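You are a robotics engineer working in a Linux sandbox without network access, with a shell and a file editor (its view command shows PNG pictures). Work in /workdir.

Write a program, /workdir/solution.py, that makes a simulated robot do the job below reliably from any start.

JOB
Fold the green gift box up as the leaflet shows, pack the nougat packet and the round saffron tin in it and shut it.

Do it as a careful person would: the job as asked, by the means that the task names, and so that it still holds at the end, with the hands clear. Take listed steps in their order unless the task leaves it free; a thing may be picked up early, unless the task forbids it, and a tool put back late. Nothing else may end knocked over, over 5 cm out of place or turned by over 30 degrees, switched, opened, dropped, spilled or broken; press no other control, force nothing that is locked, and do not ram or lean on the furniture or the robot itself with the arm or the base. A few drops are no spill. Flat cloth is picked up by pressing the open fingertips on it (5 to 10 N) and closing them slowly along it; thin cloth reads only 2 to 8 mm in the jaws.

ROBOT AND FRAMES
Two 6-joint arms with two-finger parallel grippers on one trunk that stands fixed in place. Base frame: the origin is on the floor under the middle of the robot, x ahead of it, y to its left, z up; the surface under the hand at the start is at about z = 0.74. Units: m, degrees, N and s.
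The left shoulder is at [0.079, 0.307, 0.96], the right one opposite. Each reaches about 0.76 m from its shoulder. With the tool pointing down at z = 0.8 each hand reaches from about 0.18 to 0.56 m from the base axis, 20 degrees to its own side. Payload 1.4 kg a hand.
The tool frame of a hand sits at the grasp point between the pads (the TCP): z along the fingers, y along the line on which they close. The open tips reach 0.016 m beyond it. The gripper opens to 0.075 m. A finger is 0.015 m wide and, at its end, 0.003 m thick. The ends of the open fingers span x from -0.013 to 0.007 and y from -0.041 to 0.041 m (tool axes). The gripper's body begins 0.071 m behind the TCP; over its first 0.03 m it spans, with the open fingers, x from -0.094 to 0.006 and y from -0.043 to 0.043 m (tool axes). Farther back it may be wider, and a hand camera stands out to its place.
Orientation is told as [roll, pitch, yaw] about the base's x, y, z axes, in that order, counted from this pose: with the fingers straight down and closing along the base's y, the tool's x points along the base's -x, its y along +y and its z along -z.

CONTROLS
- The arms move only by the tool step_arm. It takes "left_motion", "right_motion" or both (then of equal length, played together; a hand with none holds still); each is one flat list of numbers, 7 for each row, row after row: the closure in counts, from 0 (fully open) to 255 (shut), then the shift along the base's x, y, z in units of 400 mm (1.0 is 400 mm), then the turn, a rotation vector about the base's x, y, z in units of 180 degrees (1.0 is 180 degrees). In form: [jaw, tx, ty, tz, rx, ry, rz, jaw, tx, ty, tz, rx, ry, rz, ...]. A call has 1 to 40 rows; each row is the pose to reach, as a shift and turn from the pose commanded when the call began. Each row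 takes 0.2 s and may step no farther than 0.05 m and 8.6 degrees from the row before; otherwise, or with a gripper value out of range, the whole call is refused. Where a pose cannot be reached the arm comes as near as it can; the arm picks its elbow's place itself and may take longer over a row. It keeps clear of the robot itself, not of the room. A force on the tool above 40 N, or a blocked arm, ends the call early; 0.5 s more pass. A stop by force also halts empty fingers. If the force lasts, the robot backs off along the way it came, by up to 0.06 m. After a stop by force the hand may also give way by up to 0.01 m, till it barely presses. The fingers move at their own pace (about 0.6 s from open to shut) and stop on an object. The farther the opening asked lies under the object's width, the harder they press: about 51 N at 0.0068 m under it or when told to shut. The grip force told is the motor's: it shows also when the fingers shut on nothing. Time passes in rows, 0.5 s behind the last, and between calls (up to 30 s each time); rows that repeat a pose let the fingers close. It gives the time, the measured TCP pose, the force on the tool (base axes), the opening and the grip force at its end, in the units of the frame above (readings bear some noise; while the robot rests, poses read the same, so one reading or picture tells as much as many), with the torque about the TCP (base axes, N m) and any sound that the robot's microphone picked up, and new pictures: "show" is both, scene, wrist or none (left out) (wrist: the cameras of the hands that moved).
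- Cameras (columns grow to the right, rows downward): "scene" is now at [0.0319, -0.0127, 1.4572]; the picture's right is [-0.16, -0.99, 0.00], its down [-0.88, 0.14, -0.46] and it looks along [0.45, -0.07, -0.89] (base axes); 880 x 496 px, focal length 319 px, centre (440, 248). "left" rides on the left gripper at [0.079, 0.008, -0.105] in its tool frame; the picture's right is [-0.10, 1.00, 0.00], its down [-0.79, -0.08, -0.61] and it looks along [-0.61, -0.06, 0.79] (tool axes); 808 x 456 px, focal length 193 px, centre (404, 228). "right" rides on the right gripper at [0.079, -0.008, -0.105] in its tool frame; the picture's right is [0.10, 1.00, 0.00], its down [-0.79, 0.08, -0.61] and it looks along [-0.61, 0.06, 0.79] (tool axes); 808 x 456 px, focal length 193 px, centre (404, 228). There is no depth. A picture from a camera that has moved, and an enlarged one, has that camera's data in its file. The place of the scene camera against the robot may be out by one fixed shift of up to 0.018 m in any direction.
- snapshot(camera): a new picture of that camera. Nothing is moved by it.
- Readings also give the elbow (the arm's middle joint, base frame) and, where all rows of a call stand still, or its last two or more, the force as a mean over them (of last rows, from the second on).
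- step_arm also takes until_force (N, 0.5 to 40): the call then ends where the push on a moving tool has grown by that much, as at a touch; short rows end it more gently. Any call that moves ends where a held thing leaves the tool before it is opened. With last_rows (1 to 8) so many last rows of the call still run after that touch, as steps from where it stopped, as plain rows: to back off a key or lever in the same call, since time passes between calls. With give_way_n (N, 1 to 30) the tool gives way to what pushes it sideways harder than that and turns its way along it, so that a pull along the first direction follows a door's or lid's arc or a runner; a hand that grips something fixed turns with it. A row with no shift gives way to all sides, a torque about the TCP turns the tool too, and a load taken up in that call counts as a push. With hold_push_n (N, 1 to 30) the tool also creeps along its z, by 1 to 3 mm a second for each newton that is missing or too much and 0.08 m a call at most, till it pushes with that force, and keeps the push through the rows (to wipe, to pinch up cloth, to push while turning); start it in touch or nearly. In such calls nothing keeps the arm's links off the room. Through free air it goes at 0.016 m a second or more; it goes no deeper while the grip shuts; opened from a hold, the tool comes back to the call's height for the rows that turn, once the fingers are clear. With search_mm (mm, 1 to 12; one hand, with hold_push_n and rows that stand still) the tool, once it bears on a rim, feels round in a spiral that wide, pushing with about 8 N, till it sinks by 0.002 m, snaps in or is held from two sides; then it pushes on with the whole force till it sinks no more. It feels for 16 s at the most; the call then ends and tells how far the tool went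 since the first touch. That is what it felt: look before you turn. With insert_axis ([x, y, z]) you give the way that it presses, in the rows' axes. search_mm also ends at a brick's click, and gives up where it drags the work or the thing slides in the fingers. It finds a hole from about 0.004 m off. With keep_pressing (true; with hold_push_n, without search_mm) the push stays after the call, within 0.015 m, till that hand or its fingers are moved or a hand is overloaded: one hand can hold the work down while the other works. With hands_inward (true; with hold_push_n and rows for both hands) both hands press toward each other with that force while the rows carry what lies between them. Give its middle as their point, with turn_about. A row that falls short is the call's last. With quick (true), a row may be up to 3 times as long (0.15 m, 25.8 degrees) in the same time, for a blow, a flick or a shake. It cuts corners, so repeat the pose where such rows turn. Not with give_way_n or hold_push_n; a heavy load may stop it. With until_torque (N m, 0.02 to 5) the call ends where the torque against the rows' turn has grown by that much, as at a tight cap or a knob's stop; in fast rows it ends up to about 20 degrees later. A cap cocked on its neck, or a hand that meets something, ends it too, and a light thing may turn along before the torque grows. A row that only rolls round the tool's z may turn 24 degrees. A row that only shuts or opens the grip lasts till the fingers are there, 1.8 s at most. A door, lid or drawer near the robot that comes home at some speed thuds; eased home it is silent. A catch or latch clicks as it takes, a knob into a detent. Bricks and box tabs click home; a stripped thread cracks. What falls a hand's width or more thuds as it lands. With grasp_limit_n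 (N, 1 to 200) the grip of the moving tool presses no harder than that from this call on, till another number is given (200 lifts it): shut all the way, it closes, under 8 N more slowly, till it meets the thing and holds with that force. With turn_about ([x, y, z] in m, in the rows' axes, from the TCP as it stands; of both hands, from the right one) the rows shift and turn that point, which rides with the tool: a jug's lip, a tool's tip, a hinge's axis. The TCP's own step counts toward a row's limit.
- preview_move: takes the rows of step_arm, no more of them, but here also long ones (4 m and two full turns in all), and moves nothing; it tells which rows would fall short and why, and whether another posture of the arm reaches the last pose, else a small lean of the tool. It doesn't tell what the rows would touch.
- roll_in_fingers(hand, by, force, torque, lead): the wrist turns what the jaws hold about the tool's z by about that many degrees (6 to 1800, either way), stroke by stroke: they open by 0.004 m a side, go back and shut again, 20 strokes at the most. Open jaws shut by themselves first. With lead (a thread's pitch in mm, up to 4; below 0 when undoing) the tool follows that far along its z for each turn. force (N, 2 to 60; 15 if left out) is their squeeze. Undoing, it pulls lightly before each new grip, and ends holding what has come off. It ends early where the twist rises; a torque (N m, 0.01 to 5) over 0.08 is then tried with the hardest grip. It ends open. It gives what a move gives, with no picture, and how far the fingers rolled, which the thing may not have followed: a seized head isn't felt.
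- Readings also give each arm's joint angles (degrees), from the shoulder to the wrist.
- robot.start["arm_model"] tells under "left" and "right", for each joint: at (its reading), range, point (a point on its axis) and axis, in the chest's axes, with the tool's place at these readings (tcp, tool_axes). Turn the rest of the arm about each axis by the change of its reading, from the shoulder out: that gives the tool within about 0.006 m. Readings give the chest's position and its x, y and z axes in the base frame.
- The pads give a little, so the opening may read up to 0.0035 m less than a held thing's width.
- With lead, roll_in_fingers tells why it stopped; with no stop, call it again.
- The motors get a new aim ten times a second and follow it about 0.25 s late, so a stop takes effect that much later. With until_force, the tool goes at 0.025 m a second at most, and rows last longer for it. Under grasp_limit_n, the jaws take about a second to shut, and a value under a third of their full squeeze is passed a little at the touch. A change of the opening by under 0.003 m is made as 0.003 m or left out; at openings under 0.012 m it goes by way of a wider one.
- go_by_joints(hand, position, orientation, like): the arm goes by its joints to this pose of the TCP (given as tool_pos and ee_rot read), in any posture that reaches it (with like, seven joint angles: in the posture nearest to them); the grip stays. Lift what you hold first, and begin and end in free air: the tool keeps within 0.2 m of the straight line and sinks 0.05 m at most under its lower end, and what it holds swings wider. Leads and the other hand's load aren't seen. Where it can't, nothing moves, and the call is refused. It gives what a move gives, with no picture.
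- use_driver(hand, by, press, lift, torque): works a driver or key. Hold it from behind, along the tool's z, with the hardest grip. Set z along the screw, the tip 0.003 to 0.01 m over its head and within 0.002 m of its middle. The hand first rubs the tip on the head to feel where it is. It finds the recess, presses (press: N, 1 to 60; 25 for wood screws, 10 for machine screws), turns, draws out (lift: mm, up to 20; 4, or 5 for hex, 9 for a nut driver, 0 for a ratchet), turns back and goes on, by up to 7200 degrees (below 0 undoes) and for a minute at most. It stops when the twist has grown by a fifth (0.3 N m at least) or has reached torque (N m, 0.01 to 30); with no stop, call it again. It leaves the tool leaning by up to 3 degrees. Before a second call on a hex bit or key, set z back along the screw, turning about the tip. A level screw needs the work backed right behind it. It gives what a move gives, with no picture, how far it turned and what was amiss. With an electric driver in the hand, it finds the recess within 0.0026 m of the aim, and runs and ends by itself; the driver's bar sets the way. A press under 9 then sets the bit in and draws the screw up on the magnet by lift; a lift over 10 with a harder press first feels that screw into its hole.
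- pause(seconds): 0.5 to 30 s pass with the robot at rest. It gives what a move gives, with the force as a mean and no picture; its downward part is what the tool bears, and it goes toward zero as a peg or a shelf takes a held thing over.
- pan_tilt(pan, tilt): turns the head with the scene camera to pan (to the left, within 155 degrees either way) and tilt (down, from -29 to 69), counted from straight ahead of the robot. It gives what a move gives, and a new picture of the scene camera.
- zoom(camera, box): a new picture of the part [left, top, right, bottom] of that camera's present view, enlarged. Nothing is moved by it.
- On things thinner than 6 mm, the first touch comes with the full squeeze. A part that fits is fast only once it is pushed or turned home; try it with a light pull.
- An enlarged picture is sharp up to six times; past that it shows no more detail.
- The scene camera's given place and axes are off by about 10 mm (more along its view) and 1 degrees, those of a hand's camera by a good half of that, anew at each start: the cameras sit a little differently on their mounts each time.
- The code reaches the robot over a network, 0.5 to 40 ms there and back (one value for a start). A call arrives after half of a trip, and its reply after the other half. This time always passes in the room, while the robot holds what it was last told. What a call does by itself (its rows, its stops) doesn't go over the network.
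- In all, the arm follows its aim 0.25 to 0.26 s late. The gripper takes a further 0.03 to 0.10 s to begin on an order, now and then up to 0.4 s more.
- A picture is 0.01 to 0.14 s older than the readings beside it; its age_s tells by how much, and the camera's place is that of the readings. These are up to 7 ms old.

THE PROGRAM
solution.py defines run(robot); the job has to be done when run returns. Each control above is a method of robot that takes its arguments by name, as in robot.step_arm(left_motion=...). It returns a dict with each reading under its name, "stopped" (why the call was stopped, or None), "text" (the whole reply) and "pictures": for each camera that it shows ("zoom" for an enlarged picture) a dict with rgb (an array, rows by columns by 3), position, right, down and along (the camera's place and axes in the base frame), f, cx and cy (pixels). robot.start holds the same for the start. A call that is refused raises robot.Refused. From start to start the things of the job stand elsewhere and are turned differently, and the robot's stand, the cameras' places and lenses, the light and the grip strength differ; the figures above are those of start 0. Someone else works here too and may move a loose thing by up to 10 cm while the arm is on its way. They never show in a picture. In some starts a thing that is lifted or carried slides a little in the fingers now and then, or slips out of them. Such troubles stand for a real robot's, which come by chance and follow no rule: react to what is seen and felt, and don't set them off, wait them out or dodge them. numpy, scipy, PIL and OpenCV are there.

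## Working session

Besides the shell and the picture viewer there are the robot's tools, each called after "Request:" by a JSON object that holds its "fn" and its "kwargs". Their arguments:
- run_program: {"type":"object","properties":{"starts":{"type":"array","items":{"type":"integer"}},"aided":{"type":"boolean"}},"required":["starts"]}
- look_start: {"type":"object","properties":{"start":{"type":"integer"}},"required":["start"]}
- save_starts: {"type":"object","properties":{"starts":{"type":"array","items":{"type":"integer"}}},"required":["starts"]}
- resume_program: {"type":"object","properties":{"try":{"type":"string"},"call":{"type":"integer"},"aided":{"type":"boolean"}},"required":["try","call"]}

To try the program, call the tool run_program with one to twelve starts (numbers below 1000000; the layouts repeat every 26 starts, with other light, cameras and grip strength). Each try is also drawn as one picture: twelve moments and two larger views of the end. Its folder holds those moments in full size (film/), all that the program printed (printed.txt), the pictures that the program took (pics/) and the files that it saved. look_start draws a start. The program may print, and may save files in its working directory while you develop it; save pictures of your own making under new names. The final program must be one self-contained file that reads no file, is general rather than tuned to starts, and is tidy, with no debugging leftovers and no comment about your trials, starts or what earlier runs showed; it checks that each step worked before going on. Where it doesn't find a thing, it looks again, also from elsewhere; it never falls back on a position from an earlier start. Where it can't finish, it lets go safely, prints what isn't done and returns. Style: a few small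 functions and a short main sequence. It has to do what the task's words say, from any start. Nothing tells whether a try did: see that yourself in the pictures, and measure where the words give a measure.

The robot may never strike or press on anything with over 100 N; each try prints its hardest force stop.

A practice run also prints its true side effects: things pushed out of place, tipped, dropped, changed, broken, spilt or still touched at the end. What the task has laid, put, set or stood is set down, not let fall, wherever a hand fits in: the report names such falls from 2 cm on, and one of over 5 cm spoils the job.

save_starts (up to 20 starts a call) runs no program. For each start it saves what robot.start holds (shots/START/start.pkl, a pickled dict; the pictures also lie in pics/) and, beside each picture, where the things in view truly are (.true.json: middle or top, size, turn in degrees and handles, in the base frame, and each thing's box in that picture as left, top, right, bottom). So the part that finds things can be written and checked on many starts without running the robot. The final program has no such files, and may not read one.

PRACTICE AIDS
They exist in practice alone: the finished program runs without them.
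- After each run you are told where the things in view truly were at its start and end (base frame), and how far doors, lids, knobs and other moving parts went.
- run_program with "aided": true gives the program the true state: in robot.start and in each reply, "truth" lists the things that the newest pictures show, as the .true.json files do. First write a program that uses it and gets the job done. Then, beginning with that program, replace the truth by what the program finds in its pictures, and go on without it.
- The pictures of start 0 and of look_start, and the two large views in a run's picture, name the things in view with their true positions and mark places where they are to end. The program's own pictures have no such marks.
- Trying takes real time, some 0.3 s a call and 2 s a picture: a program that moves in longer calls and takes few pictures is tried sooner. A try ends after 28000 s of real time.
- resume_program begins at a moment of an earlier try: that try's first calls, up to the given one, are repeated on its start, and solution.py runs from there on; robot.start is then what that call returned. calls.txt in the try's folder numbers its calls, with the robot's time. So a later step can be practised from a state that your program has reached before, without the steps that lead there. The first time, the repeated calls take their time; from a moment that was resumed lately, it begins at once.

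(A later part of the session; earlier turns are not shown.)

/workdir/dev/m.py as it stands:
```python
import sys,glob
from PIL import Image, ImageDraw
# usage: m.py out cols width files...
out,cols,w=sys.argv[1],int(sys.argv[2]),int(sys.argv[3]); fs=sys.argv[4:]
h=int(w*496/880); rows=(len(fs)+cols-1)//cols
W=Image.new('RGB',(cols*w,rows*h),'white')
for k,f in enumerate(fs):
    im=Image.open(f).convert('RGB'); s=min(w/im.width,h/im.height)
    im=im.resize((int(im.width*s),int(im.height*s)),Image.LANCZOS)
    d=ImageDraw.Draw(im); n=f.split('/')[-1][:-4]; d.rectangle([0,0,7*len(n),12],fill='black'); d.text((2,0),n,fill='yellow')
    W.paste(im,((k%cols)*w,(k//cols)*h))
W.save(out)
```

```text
truly, at the start (base frame, m): green gift box middle [0.445, 0.1, 0.741], turned -90.0 degrees; nougat packet middle [0.535, -0.274, 0.756], turned -22.0 degrees; green gift box inside top [0.449, 0.1, 0.743], turned -90.0 degrees; round saffron tin middle [0.501, -0.36, 0.756], turned -22.0 degrees; green gift box front wall middle [0.359, 0.1, 0.741], turned to 0.0 degrees (shut 90.0, open 0.0); green gift box right front ear middle [0.36, -0.015, 0.741], turned to -0.0 degrees (shut 90.0, open 0.0); green gift box left front ear middle [0.36, 0.215, 0.741], turned to -0.0 degrees (shut 90.0, open 0.0); green gift box right outer wall middle [0.445, -0.023, 0.741], turned to -0.0 degrees (shut 90.0, open 0.0); green gift box left outer wall middle [0.445, 0.223, 0.741], turned to -0.0 degrees (shut 90.0, open 0.0); green gift box right wall top middle [0.445, -0.056, 0.741], turned to 0.0 degrees (shut 90.0, open 0.0); green gift box left wall top middle [0.445, 0.256, 0.741], turned to 0.0 degrees (shut 90.0, open 0.0); green gift box back wall middle [0.531, 0.1, 0.741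], turned to -0.0 degrees (shut 90.0, open 0.0); green gift box right inner wall middle [0.445, -0.088, 0.741], turned to 0.0 degrees (shut 90.0, open 0.0); green gift box right back ear middle [0.53, -0.015, 0.741], turned to 0.0 degrees (shut 90.0, open 0.0); green gift box left inner wall middle [0.445, 0.288, 0.741], turned to 0.0 degrees (shut 90.0, open 0.0); green gift box left back ear middle [0.53, 0.215, 0.741], turned to 0.0 degrees (shut 90.0, open 0.0)
truly, at the end (base frame, m): green gift box middle [0.391, 0.139, 0.741], turned -89.0 degrees; green gift box inside top [0.395, 0.139, 0.743], turned -89.0 degrees; green gift box left wall top middle [0.39, 0.23, 0.801], turned to 79.7 degrees (shut 90.0, open 0.0); green gift box left front ear middle [0.358, 0.229, 0.77], turned to 89.5 degrees (shut 90.0, open 0.0); green gift box left outer wall middle [0.39, 0.233, 0.771], turned to 89.6 degrees (shut 90.0, open 0.0); green gift box left inner wall middle [0.39, 0.226, 0.773], turned to 99.5 degrees (shut 90.0, open 0.0); green gift box right wall top middle [0.393, 0.049, 0.801], turned to 80.8 degrees (shut 90.0, open 0.0); green gift box left lid wing middle [0.391, 0.219, 0.777], turned to 95.6 degrees (shut 90.0, open 0.0); green gift box left back ear middle [0.421, 0.23, 0.769], turned to 89.5 degrees (shut 90.0, open 0.0); green gift box right outer wall middle [0.393, 0.046, 0.771], turned to 89.6 degrees (shut 90.0, open 0.0); green gift box right front ear middle [0.361, 0.049, 0.77], turned to 89.5 degrees (shut 90.0, open 0.0); green gift box right inner wall middle [0.393, 0.053, 0.773], turned to 98.4 degrees (shut 90.0, open 0.0); green gift box right lid wing middle [0.393, 0.062, 0.777], turned to 103.3 degrees (shut 90.0, open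 0.0); green gift box right back ear middle [0.424, 0.05, 0.769], turned to 89.5 degrees (shut 90.0, open 0.0); sweets board middle [0.518, -0.318, 0.744], turned -22.0 degrees; green gift box lid middle [0.392, 0.139, 0.798], turned to 91.5 degrees (shut 90.0, open 0.0)
truly, parts that move: green gift box front wall turns from 90 (shut) to 0 (open) degrees: 0 at the start, 0 to 161.6 on the way, 89.3 at the end; green gift box right front ear turns from 90 (shut) to 0 (open) degrees: -0 at the start, -78.9 to 154 on the way, 89.5 at the end; green gift box left front ear turns from 90 (shut) to 0 (open) degrees: -0 at the start, -78.9 to 156.3 on the way, 89.5 at the end; green gift box right outer wall turns from 90 (shut) to 0 (open) degrees: -0 at the start, -0.9 to 90.4 on the way, 89.6 at the end; green gift box left outer wall turns from 90 (shut) to 0 (open) degrees: -0 at the start, -2.1 to 90.4 on the way, 89.6 at the end; green gift box right wall top turns from 90 (shut) to 0 (open) degrees: 0 at the start, -0.1 to 94.5 on the way, 80.8 at the end; green gift box left wall top turns from 90 (shut) to 0 (open) degrees: 0 at the start, -0.1 to 99.3 on the way, 79.7 at the end; green gift box back wall turns from 90 (shut) to 0 (open) degrees: -0 at the start, -0 to 162.3 on the way, 91.3 at the end
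The box is folded, packed and shut.

start 173: the program ran to its end; ended at 1063 s after 413 calls; force stops 0; side effects: none; picture: runs/145_start173/film.png
truly, at the start (base frame, m): green gift box middle [0.345, 0.15, 0.741], turned -90.0 degrees; nougat packet middle [0.435, -0.248, 0.756], turned -102.0 degrees; green gift box inside top [0.349, 0.15, 0.743], turned -90.0 degrees; round saffron tin middle [0.344, -0.228, 0.756], turned -102.0 degrees; sweets board middle [0.388, -0.238, 0.744], turned -102.0 degrees; green gift box front wall middle [0.259, 0.15, 0.741], turned to 0.0 degrees (shut 90.0, open 0.0); green gift box right outer wall middle [0.345, 0.027, 0.741], turned to -0.0 degrees (shut 90.0, open 0.0); green gift box right front ear middle [0.26, 0.035, 0.741], turned to -0.0 degrees (shut 90.0, open 0.0); green gift box right wall top middle [0.345, -0.006, 0.741], turned to 0.0 degrees (shut 90.0, open 0.0); green gift box back wall middle [0.431, 0.15, 0.741], turned to -0.0 degrees (shut 90.0, open 0.0); green gift box right back ear middle [0.43, 0.035, 0.741], turned to 0.0 degrees (shut 90.0, open 0.0); green gift box right inner wall middle [0.345, -0.038, 0.741], turned to 0.0 degrees (shut 90.0, open 0.0); green gift box left outer wall middle [0.345, 0.273, 0.741], turned to -0.0 degrees (shut 90.0, open 0.0); green gift box left front ear middle [0.26, 0.265, 0.741], turned to -0.0 degrees (shut 90.0, open 0.0); green gift box left back ear middle [0.43, 0.265, 0.741], turned to 0.0 degrees (shut 90.0, open 0.0); green gift box lid middle [0.516, 0.15, 0.741], turned to -0.0 degrees (shut 90.0, open 0.0)
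truly, at the end (base frame, m): green gift box middle [0.408, 0.12, 0.741], turned -91.0 degrees; green gift box inside top [0.412, 0.12, 0.743], turned -91.0 degrees; round saffron tin middle [0.407, 0.088, 0.751], turned -104.0 degrees; sweets board middle [0.388, -0.238, 0.744], turned -102.0 degrees; green gift box left wall top middle [0.409, 0.21, 0.801], turned to 80.7 degrees (shut 90.0, open 0.0); green gift box right wall top middle [0.407, 0.03, 0.801], turned to 80.2 degrees (shut 90.0, open 0.0); green gift box left front ear middle [0.377, 0.21, 0.77], turned to 89.5 degrees (shut 90.0, open 0.0); green gift box left outer wall middle [0.409, 0.213, 0.771], turned to 89.6 degrees (shut 90.0, open 0.0); green gift box right front ear middle [0.375, 0.03, 0.77], turned to 89.5 degrees (shut 90.0, open 0.0); green gift box left inner wall middle [0.409, 0.206, 0.773], turned to 98.5 degrees (shut 90.0, open 0.0); green gift box right outer wall middle [0.407, 0.026, 0.771], turned to 89.6 degrees (shut 90.0, open 0.0); green gift box left lid wing middle [0.41, 0.2, 0.777], turned to 95.6 degrees (shut 90.0, open 0.0); green gift box right inner wall middle [0.407, 0.033, 0.773], turned to 99.0 degrees (shut 90.0, open 0.0); green gift box left back ear middle [0.44, 0.209, 0.769], turned to 89.5 degrees (shut 90.0, open 0.0); green gift box right lid wing middle [0.408, 0.043, 0.777], turned to 103.3 degrees (shut 90.0, open 0.0); green gift box right back ear middle [0.438, 0.029, 0.769], turned to 89.5 degrees (shut 90.0, open 0.0)
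truly, parts that move: green gift box front wall turns from 90 (shut) to 0 (open) degrees: 0 at the start, 0 to 161.5 on the way, 89.3 at the end; green gift box right outer wall turns from 90 (shut) to 0 (open) degrees: -0 at the start, -1.7 to 90.4 on the way, 89.6 at the end; green gift box right front ear turns from 90 (shut) to 0 (open) degrees: -0 at the start, -78.9 to 153.4 on the way, 89.5 at the end; green gift box right wall top turns from 90 (shut) to 0 (open) degrees: 0 at the start, -0.1 to 95.2 on the way, 80.2 at the end; green gift box back wall turns from 90 (shut) to 0 (open) degrees: -0 at the start, -0 to 162.3 on the way, 90.9 at the end; green gift box right back ear turns from 90 (shut) to 0 (open) degrees: 0 at the start, -78.2 to 158.9 on the way, 89.5 at the end; green gift box right inner wall turns from 90 (shut) to 0 (open) degrees: 0 at the start, 0 to 111.3 on the way, 99 at the end; green gift box left outer wall turns from 90 (shut) to 0 (open) degrees: -0 at the start, -2.1 to 90.4 on the way, 89.6 at the end
The box is folded, packed and shut.

start 175: the program ran to its end; ended at 1065 s after 421 calls; force stops 0; side effects: none; picture: runs/145_start175/film.png
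truly, at the start (base frame, m): green gift box middle [0.445, 0.05, 0.741], turned -90.0 degrees; nougat packet middle [0.457, -0.309, 0.756], turned 67.0 degrees; green gift box inside top [0.449, 0.05, 0.743], turned -90.0 degrees; round saffron tin middle [0.542, -0.345, 0.756], turned 67.0 degrees; green gift box left inner wall middle [0.445, 0.238, 0.741], turned to 0.0 degrees (shut 90.0, open 0.0); green gift box left wall top middle [0.445, 0.206, 0.741], turned to 0.0 degrees (shut 90.0, open 0.0); green gift box left front ear middle [0.36, 0.165, 0.741], turned to -0.0 degrees (shut 90.0, open 0.0); green gift box left outer wall middle [0.445, 0.173, 0.741], turned to -0.0 degrees (shut 90.0, open 0.0); sweets board middle [0.501, -0.328, 0.744], turned 67.0 degrees; green gift box left back ear middle [0.53, 0.165, 0.741], turned to 0.0 degrees (shut 90.0, open 0.0); green gift box left lid wing middle [0.616, 0.154, 0.741], turned to 0.0 degrees (shut 90.0, open 0.0)
truly, at the end (base frame, m): green gift box middle [0.398, 0.127, 0.741], turned -90.0 degrees; green gift box inside top [0.402, 0.127, 0.743], turned -90.0 degrees; green gift box left wall top middle [0.398, 0.217, 0.801], turned to 79.7 degrees (shut 90.0, open 0.0); green gift box right wall top middle [0.399, 0.037, 0.801], turned to 80.4 degrees (shut 90.0, open 0.0); green gift box left front ear middle [0.366, 0.217, 0.77], turned to 89.5 degrees (shut 90.0, open 0.0); green gift box left outer wall middle [0.398, 0.221, 0.771], turned to 89.6 degrees (shut 90.0, open 0.0); green gift box right outer wall middle [0.399, 0.034, 0.771], turned to 89.6 degrees (shut 90.0, open 0.0); green gift box right front ear middle [0.367, 0.037, 0.77], turned to 89.5 degrees (shut 90.0,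 open 0.0); green gift box left inner wall middle [0.398, 0.214, 0.773], turned to 99.5 degrees (shut 90.0, open 0.0); green gift box right inner wall middle [0.399, 0.041, 0.773], turned to 98.8 degrees (shut 90.0, open 0.0); green gift box left lid wing middle [0.399, 0.207, 0.777], turned to 95.1 degrees (shut 90.0, open 0.0); green gift box right lid wing middle [0.4, 0.05, 0.777], turned to 103.3 degrees (shut 90.0, open 0.0); green gift box left back ear middle [0.429, 0.217, 0.769], turned to 89.5 degrees (shut 90.0, open 0.0); green gift box right back ear middle [0.43, 0.037, 0.769], turned to 89.5 degrees (shut 90.0, open 0.0); sweets board middle [0.501, -0.328, 0.744], turned 67.0 degrees; green gift box lid middle [0.399, 0.127, 0.798], turned to 91.5 degrees (shut 90.0, open 0.0)
truly, parts that move: green gift box left inner wall turns from 90 (shut) to 0 (open) degrees: 0 at the start, 0 to 106.5 on the way, 99.5 at the end; green gift box left wall top turns from 90 (shut) to 0 (open) degrees: 0 at the start, -0.1 to 99.5 on the way, 79.7 at the end; green gift box left front ear turns from 90 (shut) to 0 (open) degrees: -0 at the start, -78.9 to 153.1 on the way, 89.5 at the end; green gift box left outer wall turns from 90 (shut) to 0 (open) degrees: -0 at the start, -2 to 90.4 on the way, 89.6 at the end; green gift box left back ear turns from 90 (shut) to 0 (open) degrees: 0 at the start, -77.8 to 159.2 on the way, 89.5 at the end; green gift box left lid wing turns from 90 (shut) to 0 (open) degrees: 0 at the start, -0.8 to 172 on the way, 95.1 at the end; green gift box right inner wall turns from 90 (shut) to 0 (open) degrees: 0 at the start, 0 to 111.2 on the way, 98.8 at the end; green gift box right front ear turns from 90 (shut) to 0 (open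) degrees: -0 at the start, -78.9 to 153.4 on the way, 89.5 at the end
The box is folded, packed and shut.

start 181: the program ran to its end; ended at 1051 s after 411 calls; force stops 0; side effects: none; picture: runs/145_start181/film.png
truly, at the start (base frame, m): green gift box middle [0.295, 0.05, 0.741], turned -90.0 degrees; nougat packet middle [0.348, -0.402, 0.756], turned -150.0 degrees; green gift box inside top [0.299, 0.05, 0.743], turned -90.0 degrees; round saffron tin middle [0.301, -0.322, 0.756], turned -150.0 degrees; sweets board middle [0.324, -0.361, 0.744], turned -150.0 degrees; green gift box front wall middle [0.209, 0.05, 0.741], turned to 0.0 degrees (shut 90.0, open 0.0); green gift box back wall middle [0.381, 0.05, 0.741], turned to -0.0 degrees (shut 90.0, open 0.0); green gift box right outer wall middle [0.295, -0.073, 0.741], turned to -0.0 degrees (shut 90.0, open 0.0); green gift box right front ear middle [0.21, -0.065, 0.741], turned to -0.0 degrees (shut 90.0, open 0.0); green gift box left outer wall middle [0.295, 0.173, 0.741], turned to -0.0 degrees (shut 90.0, open 0.0); green gift box left front ear middle [0.21, 0.165, 0.741], turned to -0.0 degrees (shut 90.0, open 0.0); green gift box right wall top middle [0.295, -0.106, 0.741], turned to 0.0 degrees (shut 90.0, open 0.0); green gift box right back ear middle [0.38, -0.065, 0.741], turned to 0.0 degrees (shut 90.0, open 0.0); green gift box right inner wall middle [0.295, -0.138, 0.741], turned to 0.0 degrees (shut 90.0, open 0.0); green gift box left back ear middle [0.38, 0.165, 0.741], turned to 0.0 degrees (shut 90.0, open 0.0); green gift box left wall top middle [0.295, 0.206, 0.741], turned to 0.0 degrees (shut 90.0, open 0.0)
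truly, at the end (base frame, m): green gift box middle [0.413, 0.125, 0.741], turned -92.0 degrees; nougat packet middle [0.416, 0.158, 0.751], turned -180.0 degrees; green gift box inside top [0.417, 0.125, 0.743], turned -92.0 degrees; round saffron tin middle [0.414, 0.093, 0.751], turned 129.0 degrees; green gift box right wall top middle [0.41, 0.035, 0.801], turned to 80.2 degrees (shut 90.0, open 0.0); green gift box left wall top middle [0.416, 0.215, 0.801], turned to 79.9 degrees (shut 90.0, open 0.0); green gift box left front ear middle [0.384, 0.216, 0.77], turned to 89.5 degrees (shut 90.0, open 0.0); green gift box right front ear middle [0.379, 0.036, 0.77], turned to 89.5 degrees (shut 90.0, open 0.0); green gift box right outer wall middle [0.41, 0.032, 0.771], turned to 89.6 degrees (shut 90.0, open 0.0); green gift box left outer wall middle [0.416, 0.218, 0.771], turned to 89.6 degrees (shut 90.0, open 0.0); green gift box right inner wall middle [0.411, 0.039, 0.773], turned to 99.0 degrees (shut 90.0, open 0.0); green gift box left inner wall middle [0.416, 0.211, 0.773], turned to 99.3 degrees (shut 90.0, open 0.0); green gift box left lid wing middle [0.417, 0.205, 0.777], turned to 96.1 degrees (shut 90.0, open 0.0); green gift box right lid wing middle [0.412, 0.048, 0.777], turned to 103.3 degrees (shut 90.0, open 0.0); green gift box right back ear middle [0.442, 0.034, 0.769], turned to 89.5 degrees (shut 90.0, open 0.0); green gift box left back ear middle [0.447, 0.214, 0.769], turned to 89.5 degrees (shut 90.0, open 0.0)
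truly, parts that move: green gift box front wall turns from 90 (shut) to 0 (open) degrees: 0 at the start, 0 to 161.5 on the way, 89.3 at the end; green gift box back wall turns from 90 (shut) to 0 (open) degrees: -0 at the start, -0 to 162.2 on the way, 90.9 at the end; green gift box right outer wall turns from 90 (shut) to 0 (open) degrees: -0 at the start, -1 to 90.4 on the way, 89.6 at the end; green gift box right front ear turns from 90 (shut) to 0 (open) degrees: -0 at the start, -78.9 to 153.6 on the way, 89.5 at the end; green gift box left outer wall turns from 90 (shut) to 0 (open) degrees: -0 at the start, -1.9 to 90.4 on the way, 89.6 at the end; green gift box left front ear turns from 90 (shut) to 0 (open) degrees: -0 at the start, -78.9 to 155.9 on the way, 89.5 at the end; green gift box right wall top turns from 90 (shut) to 0 (open) degrees: 0 at the start, -0.2 to 95 on the way, 80.2 at the end; green gift box right back ear turns from 90 (shut) to 0 (open) degrees: 0 at the start, -77.7 to 158.7 on the way, 89.5 at the end
The box is folded, packed and shut.
```

```bash
cd /workdir && ls runs | tail -14 && cat src/f_goods.py && ls runs/145_start171/pics | tail -40
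```

```text
144_start153
144_start154
145_start156
145_start157
145_start158
145_start163
145_start167
145_start169
145_start170
145_start171
145_start172
145_start173
145_start175
145_start181


NOUGAT, TIN = 'nougat packet', 'saffron tin'
THICK, WIDE = 17, 52
# Each thing's place across the box, toward the right, and the force of its grip.
ACROSS, SQUEEZE = {NOUGAT: -33, TIN: 28}, {NOUGAT: 4, TIN: 8}
# Places for the right hand, and the camera that looks for a thing meanwhile.
LOOKOUTS = (([260, -560, 960], 'scene'), ([340, -20, 1000], 'scene'), ([400, -260, 900], 'wrist'), ([340, 0, 960], 'wrist'))


def looks_of(name, yaw, foot):
    """A thing as it shows in the plane of its top at 1 mm a pixel, and a filter for the line printed round that top."""
    half = 56 if name == NOUGAT else 30 + int(np.abs(foot).max())
    grid = np.dstack(np.mgrid[-half:half + 1, -half:half + 1])
    if name == NOUGAT:
        off = (np.abs(grid @ rz(yaw)[:2, :2]) - [41.8, 22.3]).max(2)
        body = np.clip(4.2 - off, 0, 1) - np.exp(-off ** 2 / 3)
    else:
        # Glare may wash out the tin's lid, but not its near side.
        off, *lower = (np.linalg.norm(grid - t * foot, axis=2) - 21.3 for t in (0, 0.5, 1))
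        body = (np.min([off, *lower], 0) < 3.7) - 0.45 * (off < 3.7)
    line, flanks = np.exp(-off ** 2 / 0.6), np.exp(-(np.abs(off) - 2.4) ** 2 / 0.6)
    return np.float32(body), np.float32(flanks / flanks.sum() - line / line.sum())


def find(view, name, near, reach, tops):
    """How well the thing is seen within reach of a place, the middle of its top, and its yaw; the first height is the likeliest."""
    red, green, blue = np.moveaxis(view.rgb, 2, 0)
    shade = np.minimum(red, blue) / 255 if name == NOUGAT else (red - green) / (red + green + 30) * 2
    offsets, tries = np.dstack(np.mgrid[-reach[0]:reach[0] + 1, -reach[1]:reach[1] + 1, 0:1][..., 0]), []
    grain = np.float32(offsets.sum(2) % 2 * 0.06)  # This keeps plain ground from matching.
    for top in tops:
        grid, foot = offsets + [*near[:2], top], (view.place - near)[:2] * THICK / (view.place[2] - top + THICK)
        plan = sample(shade, view.project(grid))
        blob = (plan if name == NOUGAT else np.clip(plan, 0.16, 0.44) * 3) + grain
        for yaw in range(-90, 90, 2) if name == NOUGAT else [0]:
            body, line = looks_of(name, yaw, foot)
            scores = cv2.matchTemplate(blob, body, cv2.TM_CCOEFF_NORMED) + 2 * cv2.matchTemplate(plan, line, cv2.TM_CCORR)
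            _, score, _, (column, row) = cv2.minMaxLoc(scores)
            tries.append((score - 0.2 * (top != tops[0]), grid[row + len(body) // 2, column + len(body) // 2], yaw))
    return max(tries, key=lambda found: found[0])


def locate(rig, name):
    """The middle of a thing's top and its yaw, on the table or in the box."""
    middle = np.array([440, -160, TABLE])
    for place, camera in LOOKOUTS:
        rig.move({RIGHT: rig.in_room(RIGHT, place, rz(-(place[1] + 300) / 6) @ aim(0, 25), 75)}, swing=True)
        if camera == 'wrist':
            rig.move({RIGHT: rig.at(RIGHT)}, show='wrist')
        view = hand_view(rig, RIGHT)[0] if camera == 'wrist' else glance(rig, middle, 900)
        score, *found = find(view, name, middle, (315, 400), [TABLE + 22])
        SAW(rig, name, score, *found)  #D
        if score > 0.85:
            return found
    raise Failed('the %s is not to be seen' % name)


def clear_of_board(rig):
    """The least y of the box at which its right flap, and the hand that works beside it, keep off the board."""
    (nougat, yaw), (tin, _) = locate(rig, NOUGAT), locate(rig, TIN)
    x, y, _ = (np.mgrid[-65:66:5, -95:96:5, 0:1].reshape(3, -1).T @ rz(yaw).T + (nougat + tin) / 2).T
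    return (y + np.interp(x, [275, 300, 320, 350, 450, 480, 660], [180, 228, 228, 264, 264, 228, 215])).max()


def in_box(rig, place, low=(-56, -90), high=(56, 90)):
    spot = (rz(-rig.yaw) @ (place - rig.origin))[:2]
    return (spot > low).all() and (spot < high).all()


def is_alike(pose, other):
    return np.trace(pose.axes.T @ other.axes) > 2.97


def grip_for(rig, name, top, yaw, near=None):
    """The pose in which to grip a thing, and the hand's pitch in it; one that is turned like the pose near comes first."""
    def take(pitch, turned):
        spot = top - rz(turned) @ [6 * (name == NOUGAT), 0, THICK - 4]
        return rig.in_room(RIGHT, spot, rz(-turned) @ aim(0, pitch), WIDE + 9 if in_box(rig, top) else 75)

    def paths(choice):
        return {RIGHT: [take(*choice), take(*choice).but(by=[0, 0, 80])]}
    turns = [yaw, yaw - np.copysign(180, yaw)] if name == NOUGAT else [0, 40, -40, 80]
    choices = list(product((28, 20, 36, 10, 2), turns))
    alike = [c for c in choices if near and is_alike(take(*c), near) and rig.room(paths(c)) > 3]
    choice = rig.choose(paths, alike or choices)
    return take(*choice), choice[0]


def pick(rig, name):
    """Grip a thing where the hand's camera has last seen it; gives the hand's pitch."""
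    top, yaw = locate(rig, name)
    park(rig, RIGHT)
    for rise in (0, 0, 20, 40):
        above = grip_for(rig, name, top, yaw)[0].but(by=[0, 0, rise + (70 if in_box(rig, top) else 45)])
        rig.move({RIGHT: [above.but(by=[0, 0, max(0, 35 - rise)]), above]}, swing=True, hold=2, show='wrist')
        heights = TABLE + THICK + np.array([3] if in_box(rig, top) else [8, 0])
        score, *found = find(hand_view(rig, RIGHT)[0], name, top, (170, 170), heights)
        SAW(rig, name, score, *found)  #D
        if score < 0.7:
            continue
        aimed, (top, yaw) = top, found
        take, pitch = grip_for(rig, name, top, yaw, above)
        if np.linalg.norm(top - aimed) < 14 and is_alike(take, above):
            rig.move({RIGHT: [take.but(by=[0, 0, 25]), take]})
            rig.move({RIGHT: take.but(gap=WIDE - 4, grip=True)}, hold=8, grasp_limit_n=SQUEEZE[name])
            T(rig, RIGHT)  #D
            return pitch
    raise Failed('the hand has lost sight of the %s' % name)


def is_loaded(rig):
    return abs(rig.width(RIGHT) - WIDE) < 8


def pack_in(rig, name):
    """Carry a thing low to the box, and lay it on the floor against the back wall, clear of the tuck flap's way."""
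    shift(rig, *MIDDLE, 12)
    rig.laid.discard(name)
    pitch, held = pick(rig, name), rig.at(RIGHT)
    put = held.but(p=[0, ACROSS[name], 7], axes=aim(0, max(pitch, 26)))
    path = [held.but(by=[0, 0, 35]), put.but(p=[-10, 175, 50]), put.but(p=[-10, 160, 100]), put.but(by=[-5, 0, 93])]
    path = path[3:] if abs(held.p[1]) < 90 and abs(held.p[0]) < 56 else path
    try:
        for pose in path + [put.but(by=[-2, 0, 25]), put.but(by=[11, 0, 12]), put.but(by=[15, 0, 0], force=[0, 0, -1.5])]:
            if not is_loaded(rig):
                raise Failed('the hand does not hold the ' + name)
            rig.move({RIGHT: pose}, step=14)
            T(rig, RIGHT)  #D
        rig.laid.add(name)
    finally:
        if is_loaded(rig) and name not in rig.laid:
            rig.move({RIGHT: [rig.at(RIGHT).but(p=[*rig.at(RIGHT).p[:2], 100]), held.but(p=[*held.p[:2], 100]), held]})
        let_go(rig, RIGHT, WIDE + 8, 60)
        T(rig, RIGHT)  #D


def is_packed(rig, name):
    return name in rig.laid and in_box(rig, locate(rig, name)[0], (-3 if name == NOUGAT else -15, -44), (32, 44))
397_right.json
397_right.png
402_zoom.json
402_zoom.png
404_zoom.json
404_zoom.png
406_right.json
406_right.png
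408_right.json
408_right.png
409_right.json
409_right.png
410_right.json
410_right.png
415_zoom.json
415_zoom.png
417_zoom.json
417_zoom.png
419_right.json
419_right.png
420_right.json
420_right.png
421_right.json
421_right.png
422_right.json
422_right.png
428_zoom.json
428_zoom.png
430_zoom.json
430_zoom.png
432_right.json
432_right.png
433_right.json
433_right.png
434_right.json
434_right.png
435_right.json
435_right.png
440_zoom.json
440_zoom.png
```

```bash
cd /workdir && python3 dev/m.py /tmp/m.png 4 480 $(for r in runs/145_*; do ls $r/pics/*_zoom.png | tail -1; done); cat runs/145_start171/printed.txt; tail -40 runs/145_start171/calls.txt | cut -c1-200
```

```text
Interrupted: the hand has lost sight of the nougat packet
Interrupted: the hand has lost sight of the nougat packet
Interrupted: the hand has lost sight of the nougat packet
Interrupted: the hand has lost sight of the nougat packet
Interrupted: the hand has lost sight of the nougat packet
Interrupted: the hand has lost sight of the nougat packet
Stopped: a step failed 6 times. Not done: pack the nougat packet, pack the saffron tin, shut the lid.
349 921.6 s step_arm
350 923.0 s step_arm
351 927.8 s step_arm
352 927.8 s zoom
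353 932.4 s step_arm
354 932.4 s zoom
355 938.2 s step_arm
356 943.3 s step_arm
357 946.2 s step_arm
358 949.0 s step_arm
359 951.2 s step_arm
360 953.4 s step_arm
361 955.1 s step_arm
362 956.4 s step_arm
363 961.2 s step_arm
364 961.2 s zoom
365 965.8 s step_arm
366 965.8 s zoom
367 971.6 s step_arm
368 976.8 s step_arm
369 979.7 s step_arm
370 982.4 s step_arm
371 984.7 s step_arm
372 986.8 s step_arm
373 988.6 s step_arm
374 989.9 s step_arm
375 994.7 s step_arm
376 994.7 s zoom
377 999.3 s step_arm
378 999.4 s zoom
379 1005.1 s step_arm
380 1010.2 s step_arm
381 1013.1 s step_arm
382 1015.8 s step_arm
383 1018.1 s step_arm
384 1020.3 s step_arm
385 1022.0 s step_arm
386 1023.3 s step_arm
387 1028.1 s step_arm
388 1028.1 s zoom
```

View /tmp/m.png

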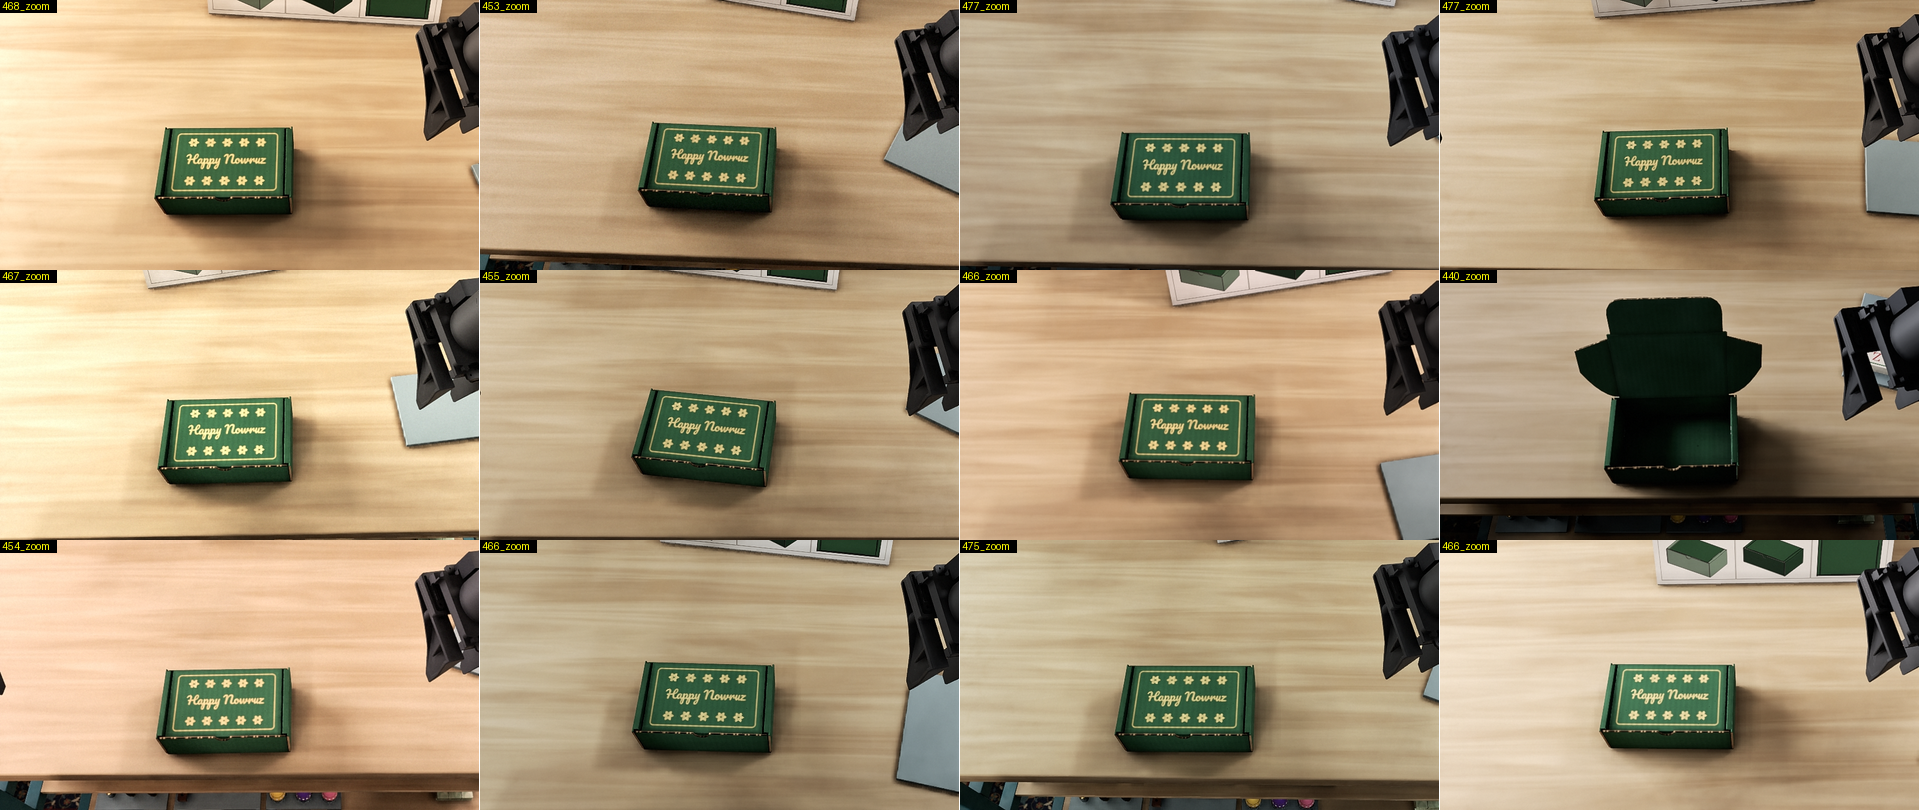

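```bash
cd /workdir && P=runs/145_start171/pics; python3 dev/m.py /tmp/m2.png 2 800 $P/430_zoom.png $P/432_right.png $P/433_right.png $P/434_right.png $P/435_right.png $P/440_zoom.png; cat $P/432_right.json; cat src/c_see.py
```

```text
{"position": [0.5023, -0.3788, 0.8606], "right": [-0.9538, 0.2967, 0.0459], "down": [0.1582, 0.367, 0.9167], "along": [0.2551, 0.8816, -0.3969], "f": 193.3, "cx": 404.0, "cy": 228.0, "age_s": 0.034}

SHARED = ('front', 'back', 'lid', 'tuck')
CREASES = [(0, p) for p in SHARED] + [(s, p) for s in NAME for p in PANELS if p not in SHARED + ('floor',)]
RIMS = {panel: np.vstack([np.linspace(a, b, int(np.hypot(*np.subtract(b, a)) / 5) + 1, endpoint=False)
                          for a, b in zip(corners, corners[1:] + corners[:1])]) for panel, (*_, corners) in PANELS.items()}
# Pale lines that show how a panel stands: its cut edges, or the front of the frame printed on the lid.
LINES = {**RIMS, 'lid': np.linspace((217, 0), (217, 65), 40)}


def half(folds, side):
    return {panel: angle for (s, panel), angle in folds.items() if s in (0, side)}


class View:
    """A picture, how much each pixel is like the card, the table or a pale line on the card, and the camera."""

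    def __init__(self, picture, camera=None):
        self.rgb = cv2.GaussianBlur(picture['rgb'].astype(np.float32), (0, 0), 0.8)
        red, green = self.rgb[..., 0], self.rgb[..., 1]
        hue = (green - red) / (green + red + 12)
        self.green = np.clip((hue - 0.02) / 0.1, 0, 1)
        self.bare = np.float32((hue < -0.04) | (hue < 0.04) & (red > 150))
        self.pale = cv2.morphologyEx(np.clip(-hue, -0.2, 0.05), cv2.MORPH_TOPHAT, np.ones((9, 9)))
        self.f, self.centre = picture['f'], np.array([picture['cx'], picture['cy']]) - 0.5
        axes = turn(turn_vector(np.array([picture[k] for k in ('right', 'down', 'along')]).T))
        self.place, self.axes = camera or (np.array(picture['position']) * 1000, axes)

    def project(self, points):
        local = (points - self.place) @ self.axes
        return self.centre + self.f * local[..., :2] / np.maximum(local[..., 2:], 10)

    def at_height(self, pixels, z):
        rays = np.insert((pixels - self.centre) / self.f, 2, 1, axis=-1) @ self.axes.T
        return self.place + rays * (z - self.place[2]) / rays[..., 2:]

    def pixels(self, origin, yaw, folds, side, panel, points, depth=None):
        """Where points of a panel show: at a depth in the card, else on its near face."""
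        frame, (rot, shift) = rz(yaw) @ np.diag([1.0, side, 1]), placed(panel, half(folds, side))
        rot, shift = frame @ rot, origin + frame @ shift
        depth = depth or 3 * ((self.place - shift) @ rot[:, 2] > 1.5)
        return self.project(shift + points @ rot[:, :2].T + depth * rot[:, 2])

    def rims(self, origin, yaw, folds):
        return [self.pixels(origin, yaw, folds, side, panel, rim) for side in NAME for panel, rim in RIMS.items()]

    def shape(self, rims, shrink=1):
        mask = np.zeros(np.array(self.green.shape) // shrink, np.float32)
        for rim in rims:
            cv2.fillPoly(mask, [np.int32(rim * 16 / shrink)], 1, shift=4)
        return mask


def sample(image, pixels):
    return map_coordinates(image, [pixels[..., 1], pixels[..., 0]], order=1)


def match_edges(view, rims, reach):
    """For the rim points on the card's outline: their indices, outward normals and the way to the edge in the picture."""
    points, mask = np.vstack(rims), view.shape(rims)
    normals = np.vstack([np.roll(rim, 1, 0) - np.roll(rim, -1, 0) for rim in rims])[:, ::-1] * [1, -1]
    normals /= np.linalg.norm(normals, axis=1, keepdims=True) + 1e-9
    covered = sample(mask, points[:, None] + np.array([-7, -3, 3, 7])[:, None] * normals[:, None]) @ [1, 1, -1, -1]
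    index = np.flatnonzero(np.abs(covered) > 1.8)
    normals, steps = normals[index] * np.sign(covered[index, None]), np.arange(-reach - 4.5, reach + 4.6, 0.5)
    lines = points[index, None] + steps[:, None] * normals[:, None]
    green, bare, steps = sample(view.green, lines), sample(view.bare, lines), steps[9:-9]
    score = (green[:, 7:-11] - green[:, 11:-7]) * green[:, 3:-15] * bare[:, 18:]
    best = (score * np.exp(-0.5 * (steps / reach) ** 2)).argmax(1)
    found = score[np.arange(len(best)), best] > 0.25
    return index[found], normals[found], steps[best[found]]


def fit_edges(view, rims_for, spread, reaches):
    """The small changes, of about this spread, that lay rims_for(changes) on the picture, and how many points agree."""
    x = np.zeros(len(spread))
    for reach in reaches:
        rims = rims_for(x * spread)
        index, normals, way = match_edges(view, rims, reach)
        slopes = np.array([((np.vstack(rims_for((x + d) * spread)) - np.vstack(rims))[index] * normals).sum(1) / 1e-3
                           for d in 1e-3 * np.eye(len(x))]).T
        step = np.zeros(len(x))
        for scale in np.geomspace(reach, 0.5 + reach / 8, 6):
            weighted = slopes.T / (scale ** 2 + (way - slopes @ step) ** 2) / 4
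            step = np.linalg.solve(weighted @ slopes + np.eye(len(x)), weighted @ way - x)
        x += step
    return x * spread, int((np.abs(way - slopes @ step) < 1.2).sum())


def search_box(view, origin, yaw, folds):
    """The place and turn at which the card's shape best covers the green of the picture."""
    seen = cv2.resize(view.green - view.bare, None, fx=0.25, fy=0.25, interpolation=cv2.INTER_AREA)
    for turns in (range(-40, 41, 8), range(-6, 7, 2)):
        tries = []
        for change in turns:
            shape = view.shape(view.rims(origin, yaw + change, folds), 4)
            template = (2 * shape - cv2.dilate(shape, np.ones((7, 7))))
            scores = cv2.matchTemplate(np.pad(seen, 50), template, cv2.TM_CCORR)
            tries.append(cv2.minMaxLoc(scores)[1::2] + (change,))
        _, spot, change = max(tries)
        origin, yaw = view.at_height(view.project(origin) + 4 * (np.array(spot) - 50), TABLE), yaw + change
    return origin, yaw


def fit_box(view, origin, yaw, folds):
    """How many points agree, and the place and turn of the box with about these folds."""
    def state(x):
        return origin + [*x[:2], 0], yaw + x[2], {**folds, **{c: folds[c] + d for c, d in zip(loose, x[3:])}}
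    locked = folds.get((LEFT, 'outer')) == 90
    loose = [c for c in CREASES if c in folds and (not locked or c[1] in ('lid', 'tuck', 'wing'))]
    x, count = fit_edges(view, lambda x: view.rims(*state(x)), np.r_[10, 10, 4, [6] * len(loose)], (24, 16, 10, 6, 4, 2))
    return count, *state(x)[:2]


def fit_camera(view, origin, yaw):
    """Correct the view's camera by the flat blank; gives how many points agree."""
    place, axes = view.place, view.axes

    def rims_for(x):
        view.place, view.axes = place + x[:3], turn(x[3:]) @ axes
        return view.rims(origin, yaw, {})
    x, count = fit_edges(view, rims_for, np.r_[[15] * 3, [0.06] * 3], (36, 28, 20, 12, 8, 5, 3, 2))
    rims_for(x)
    return count
```

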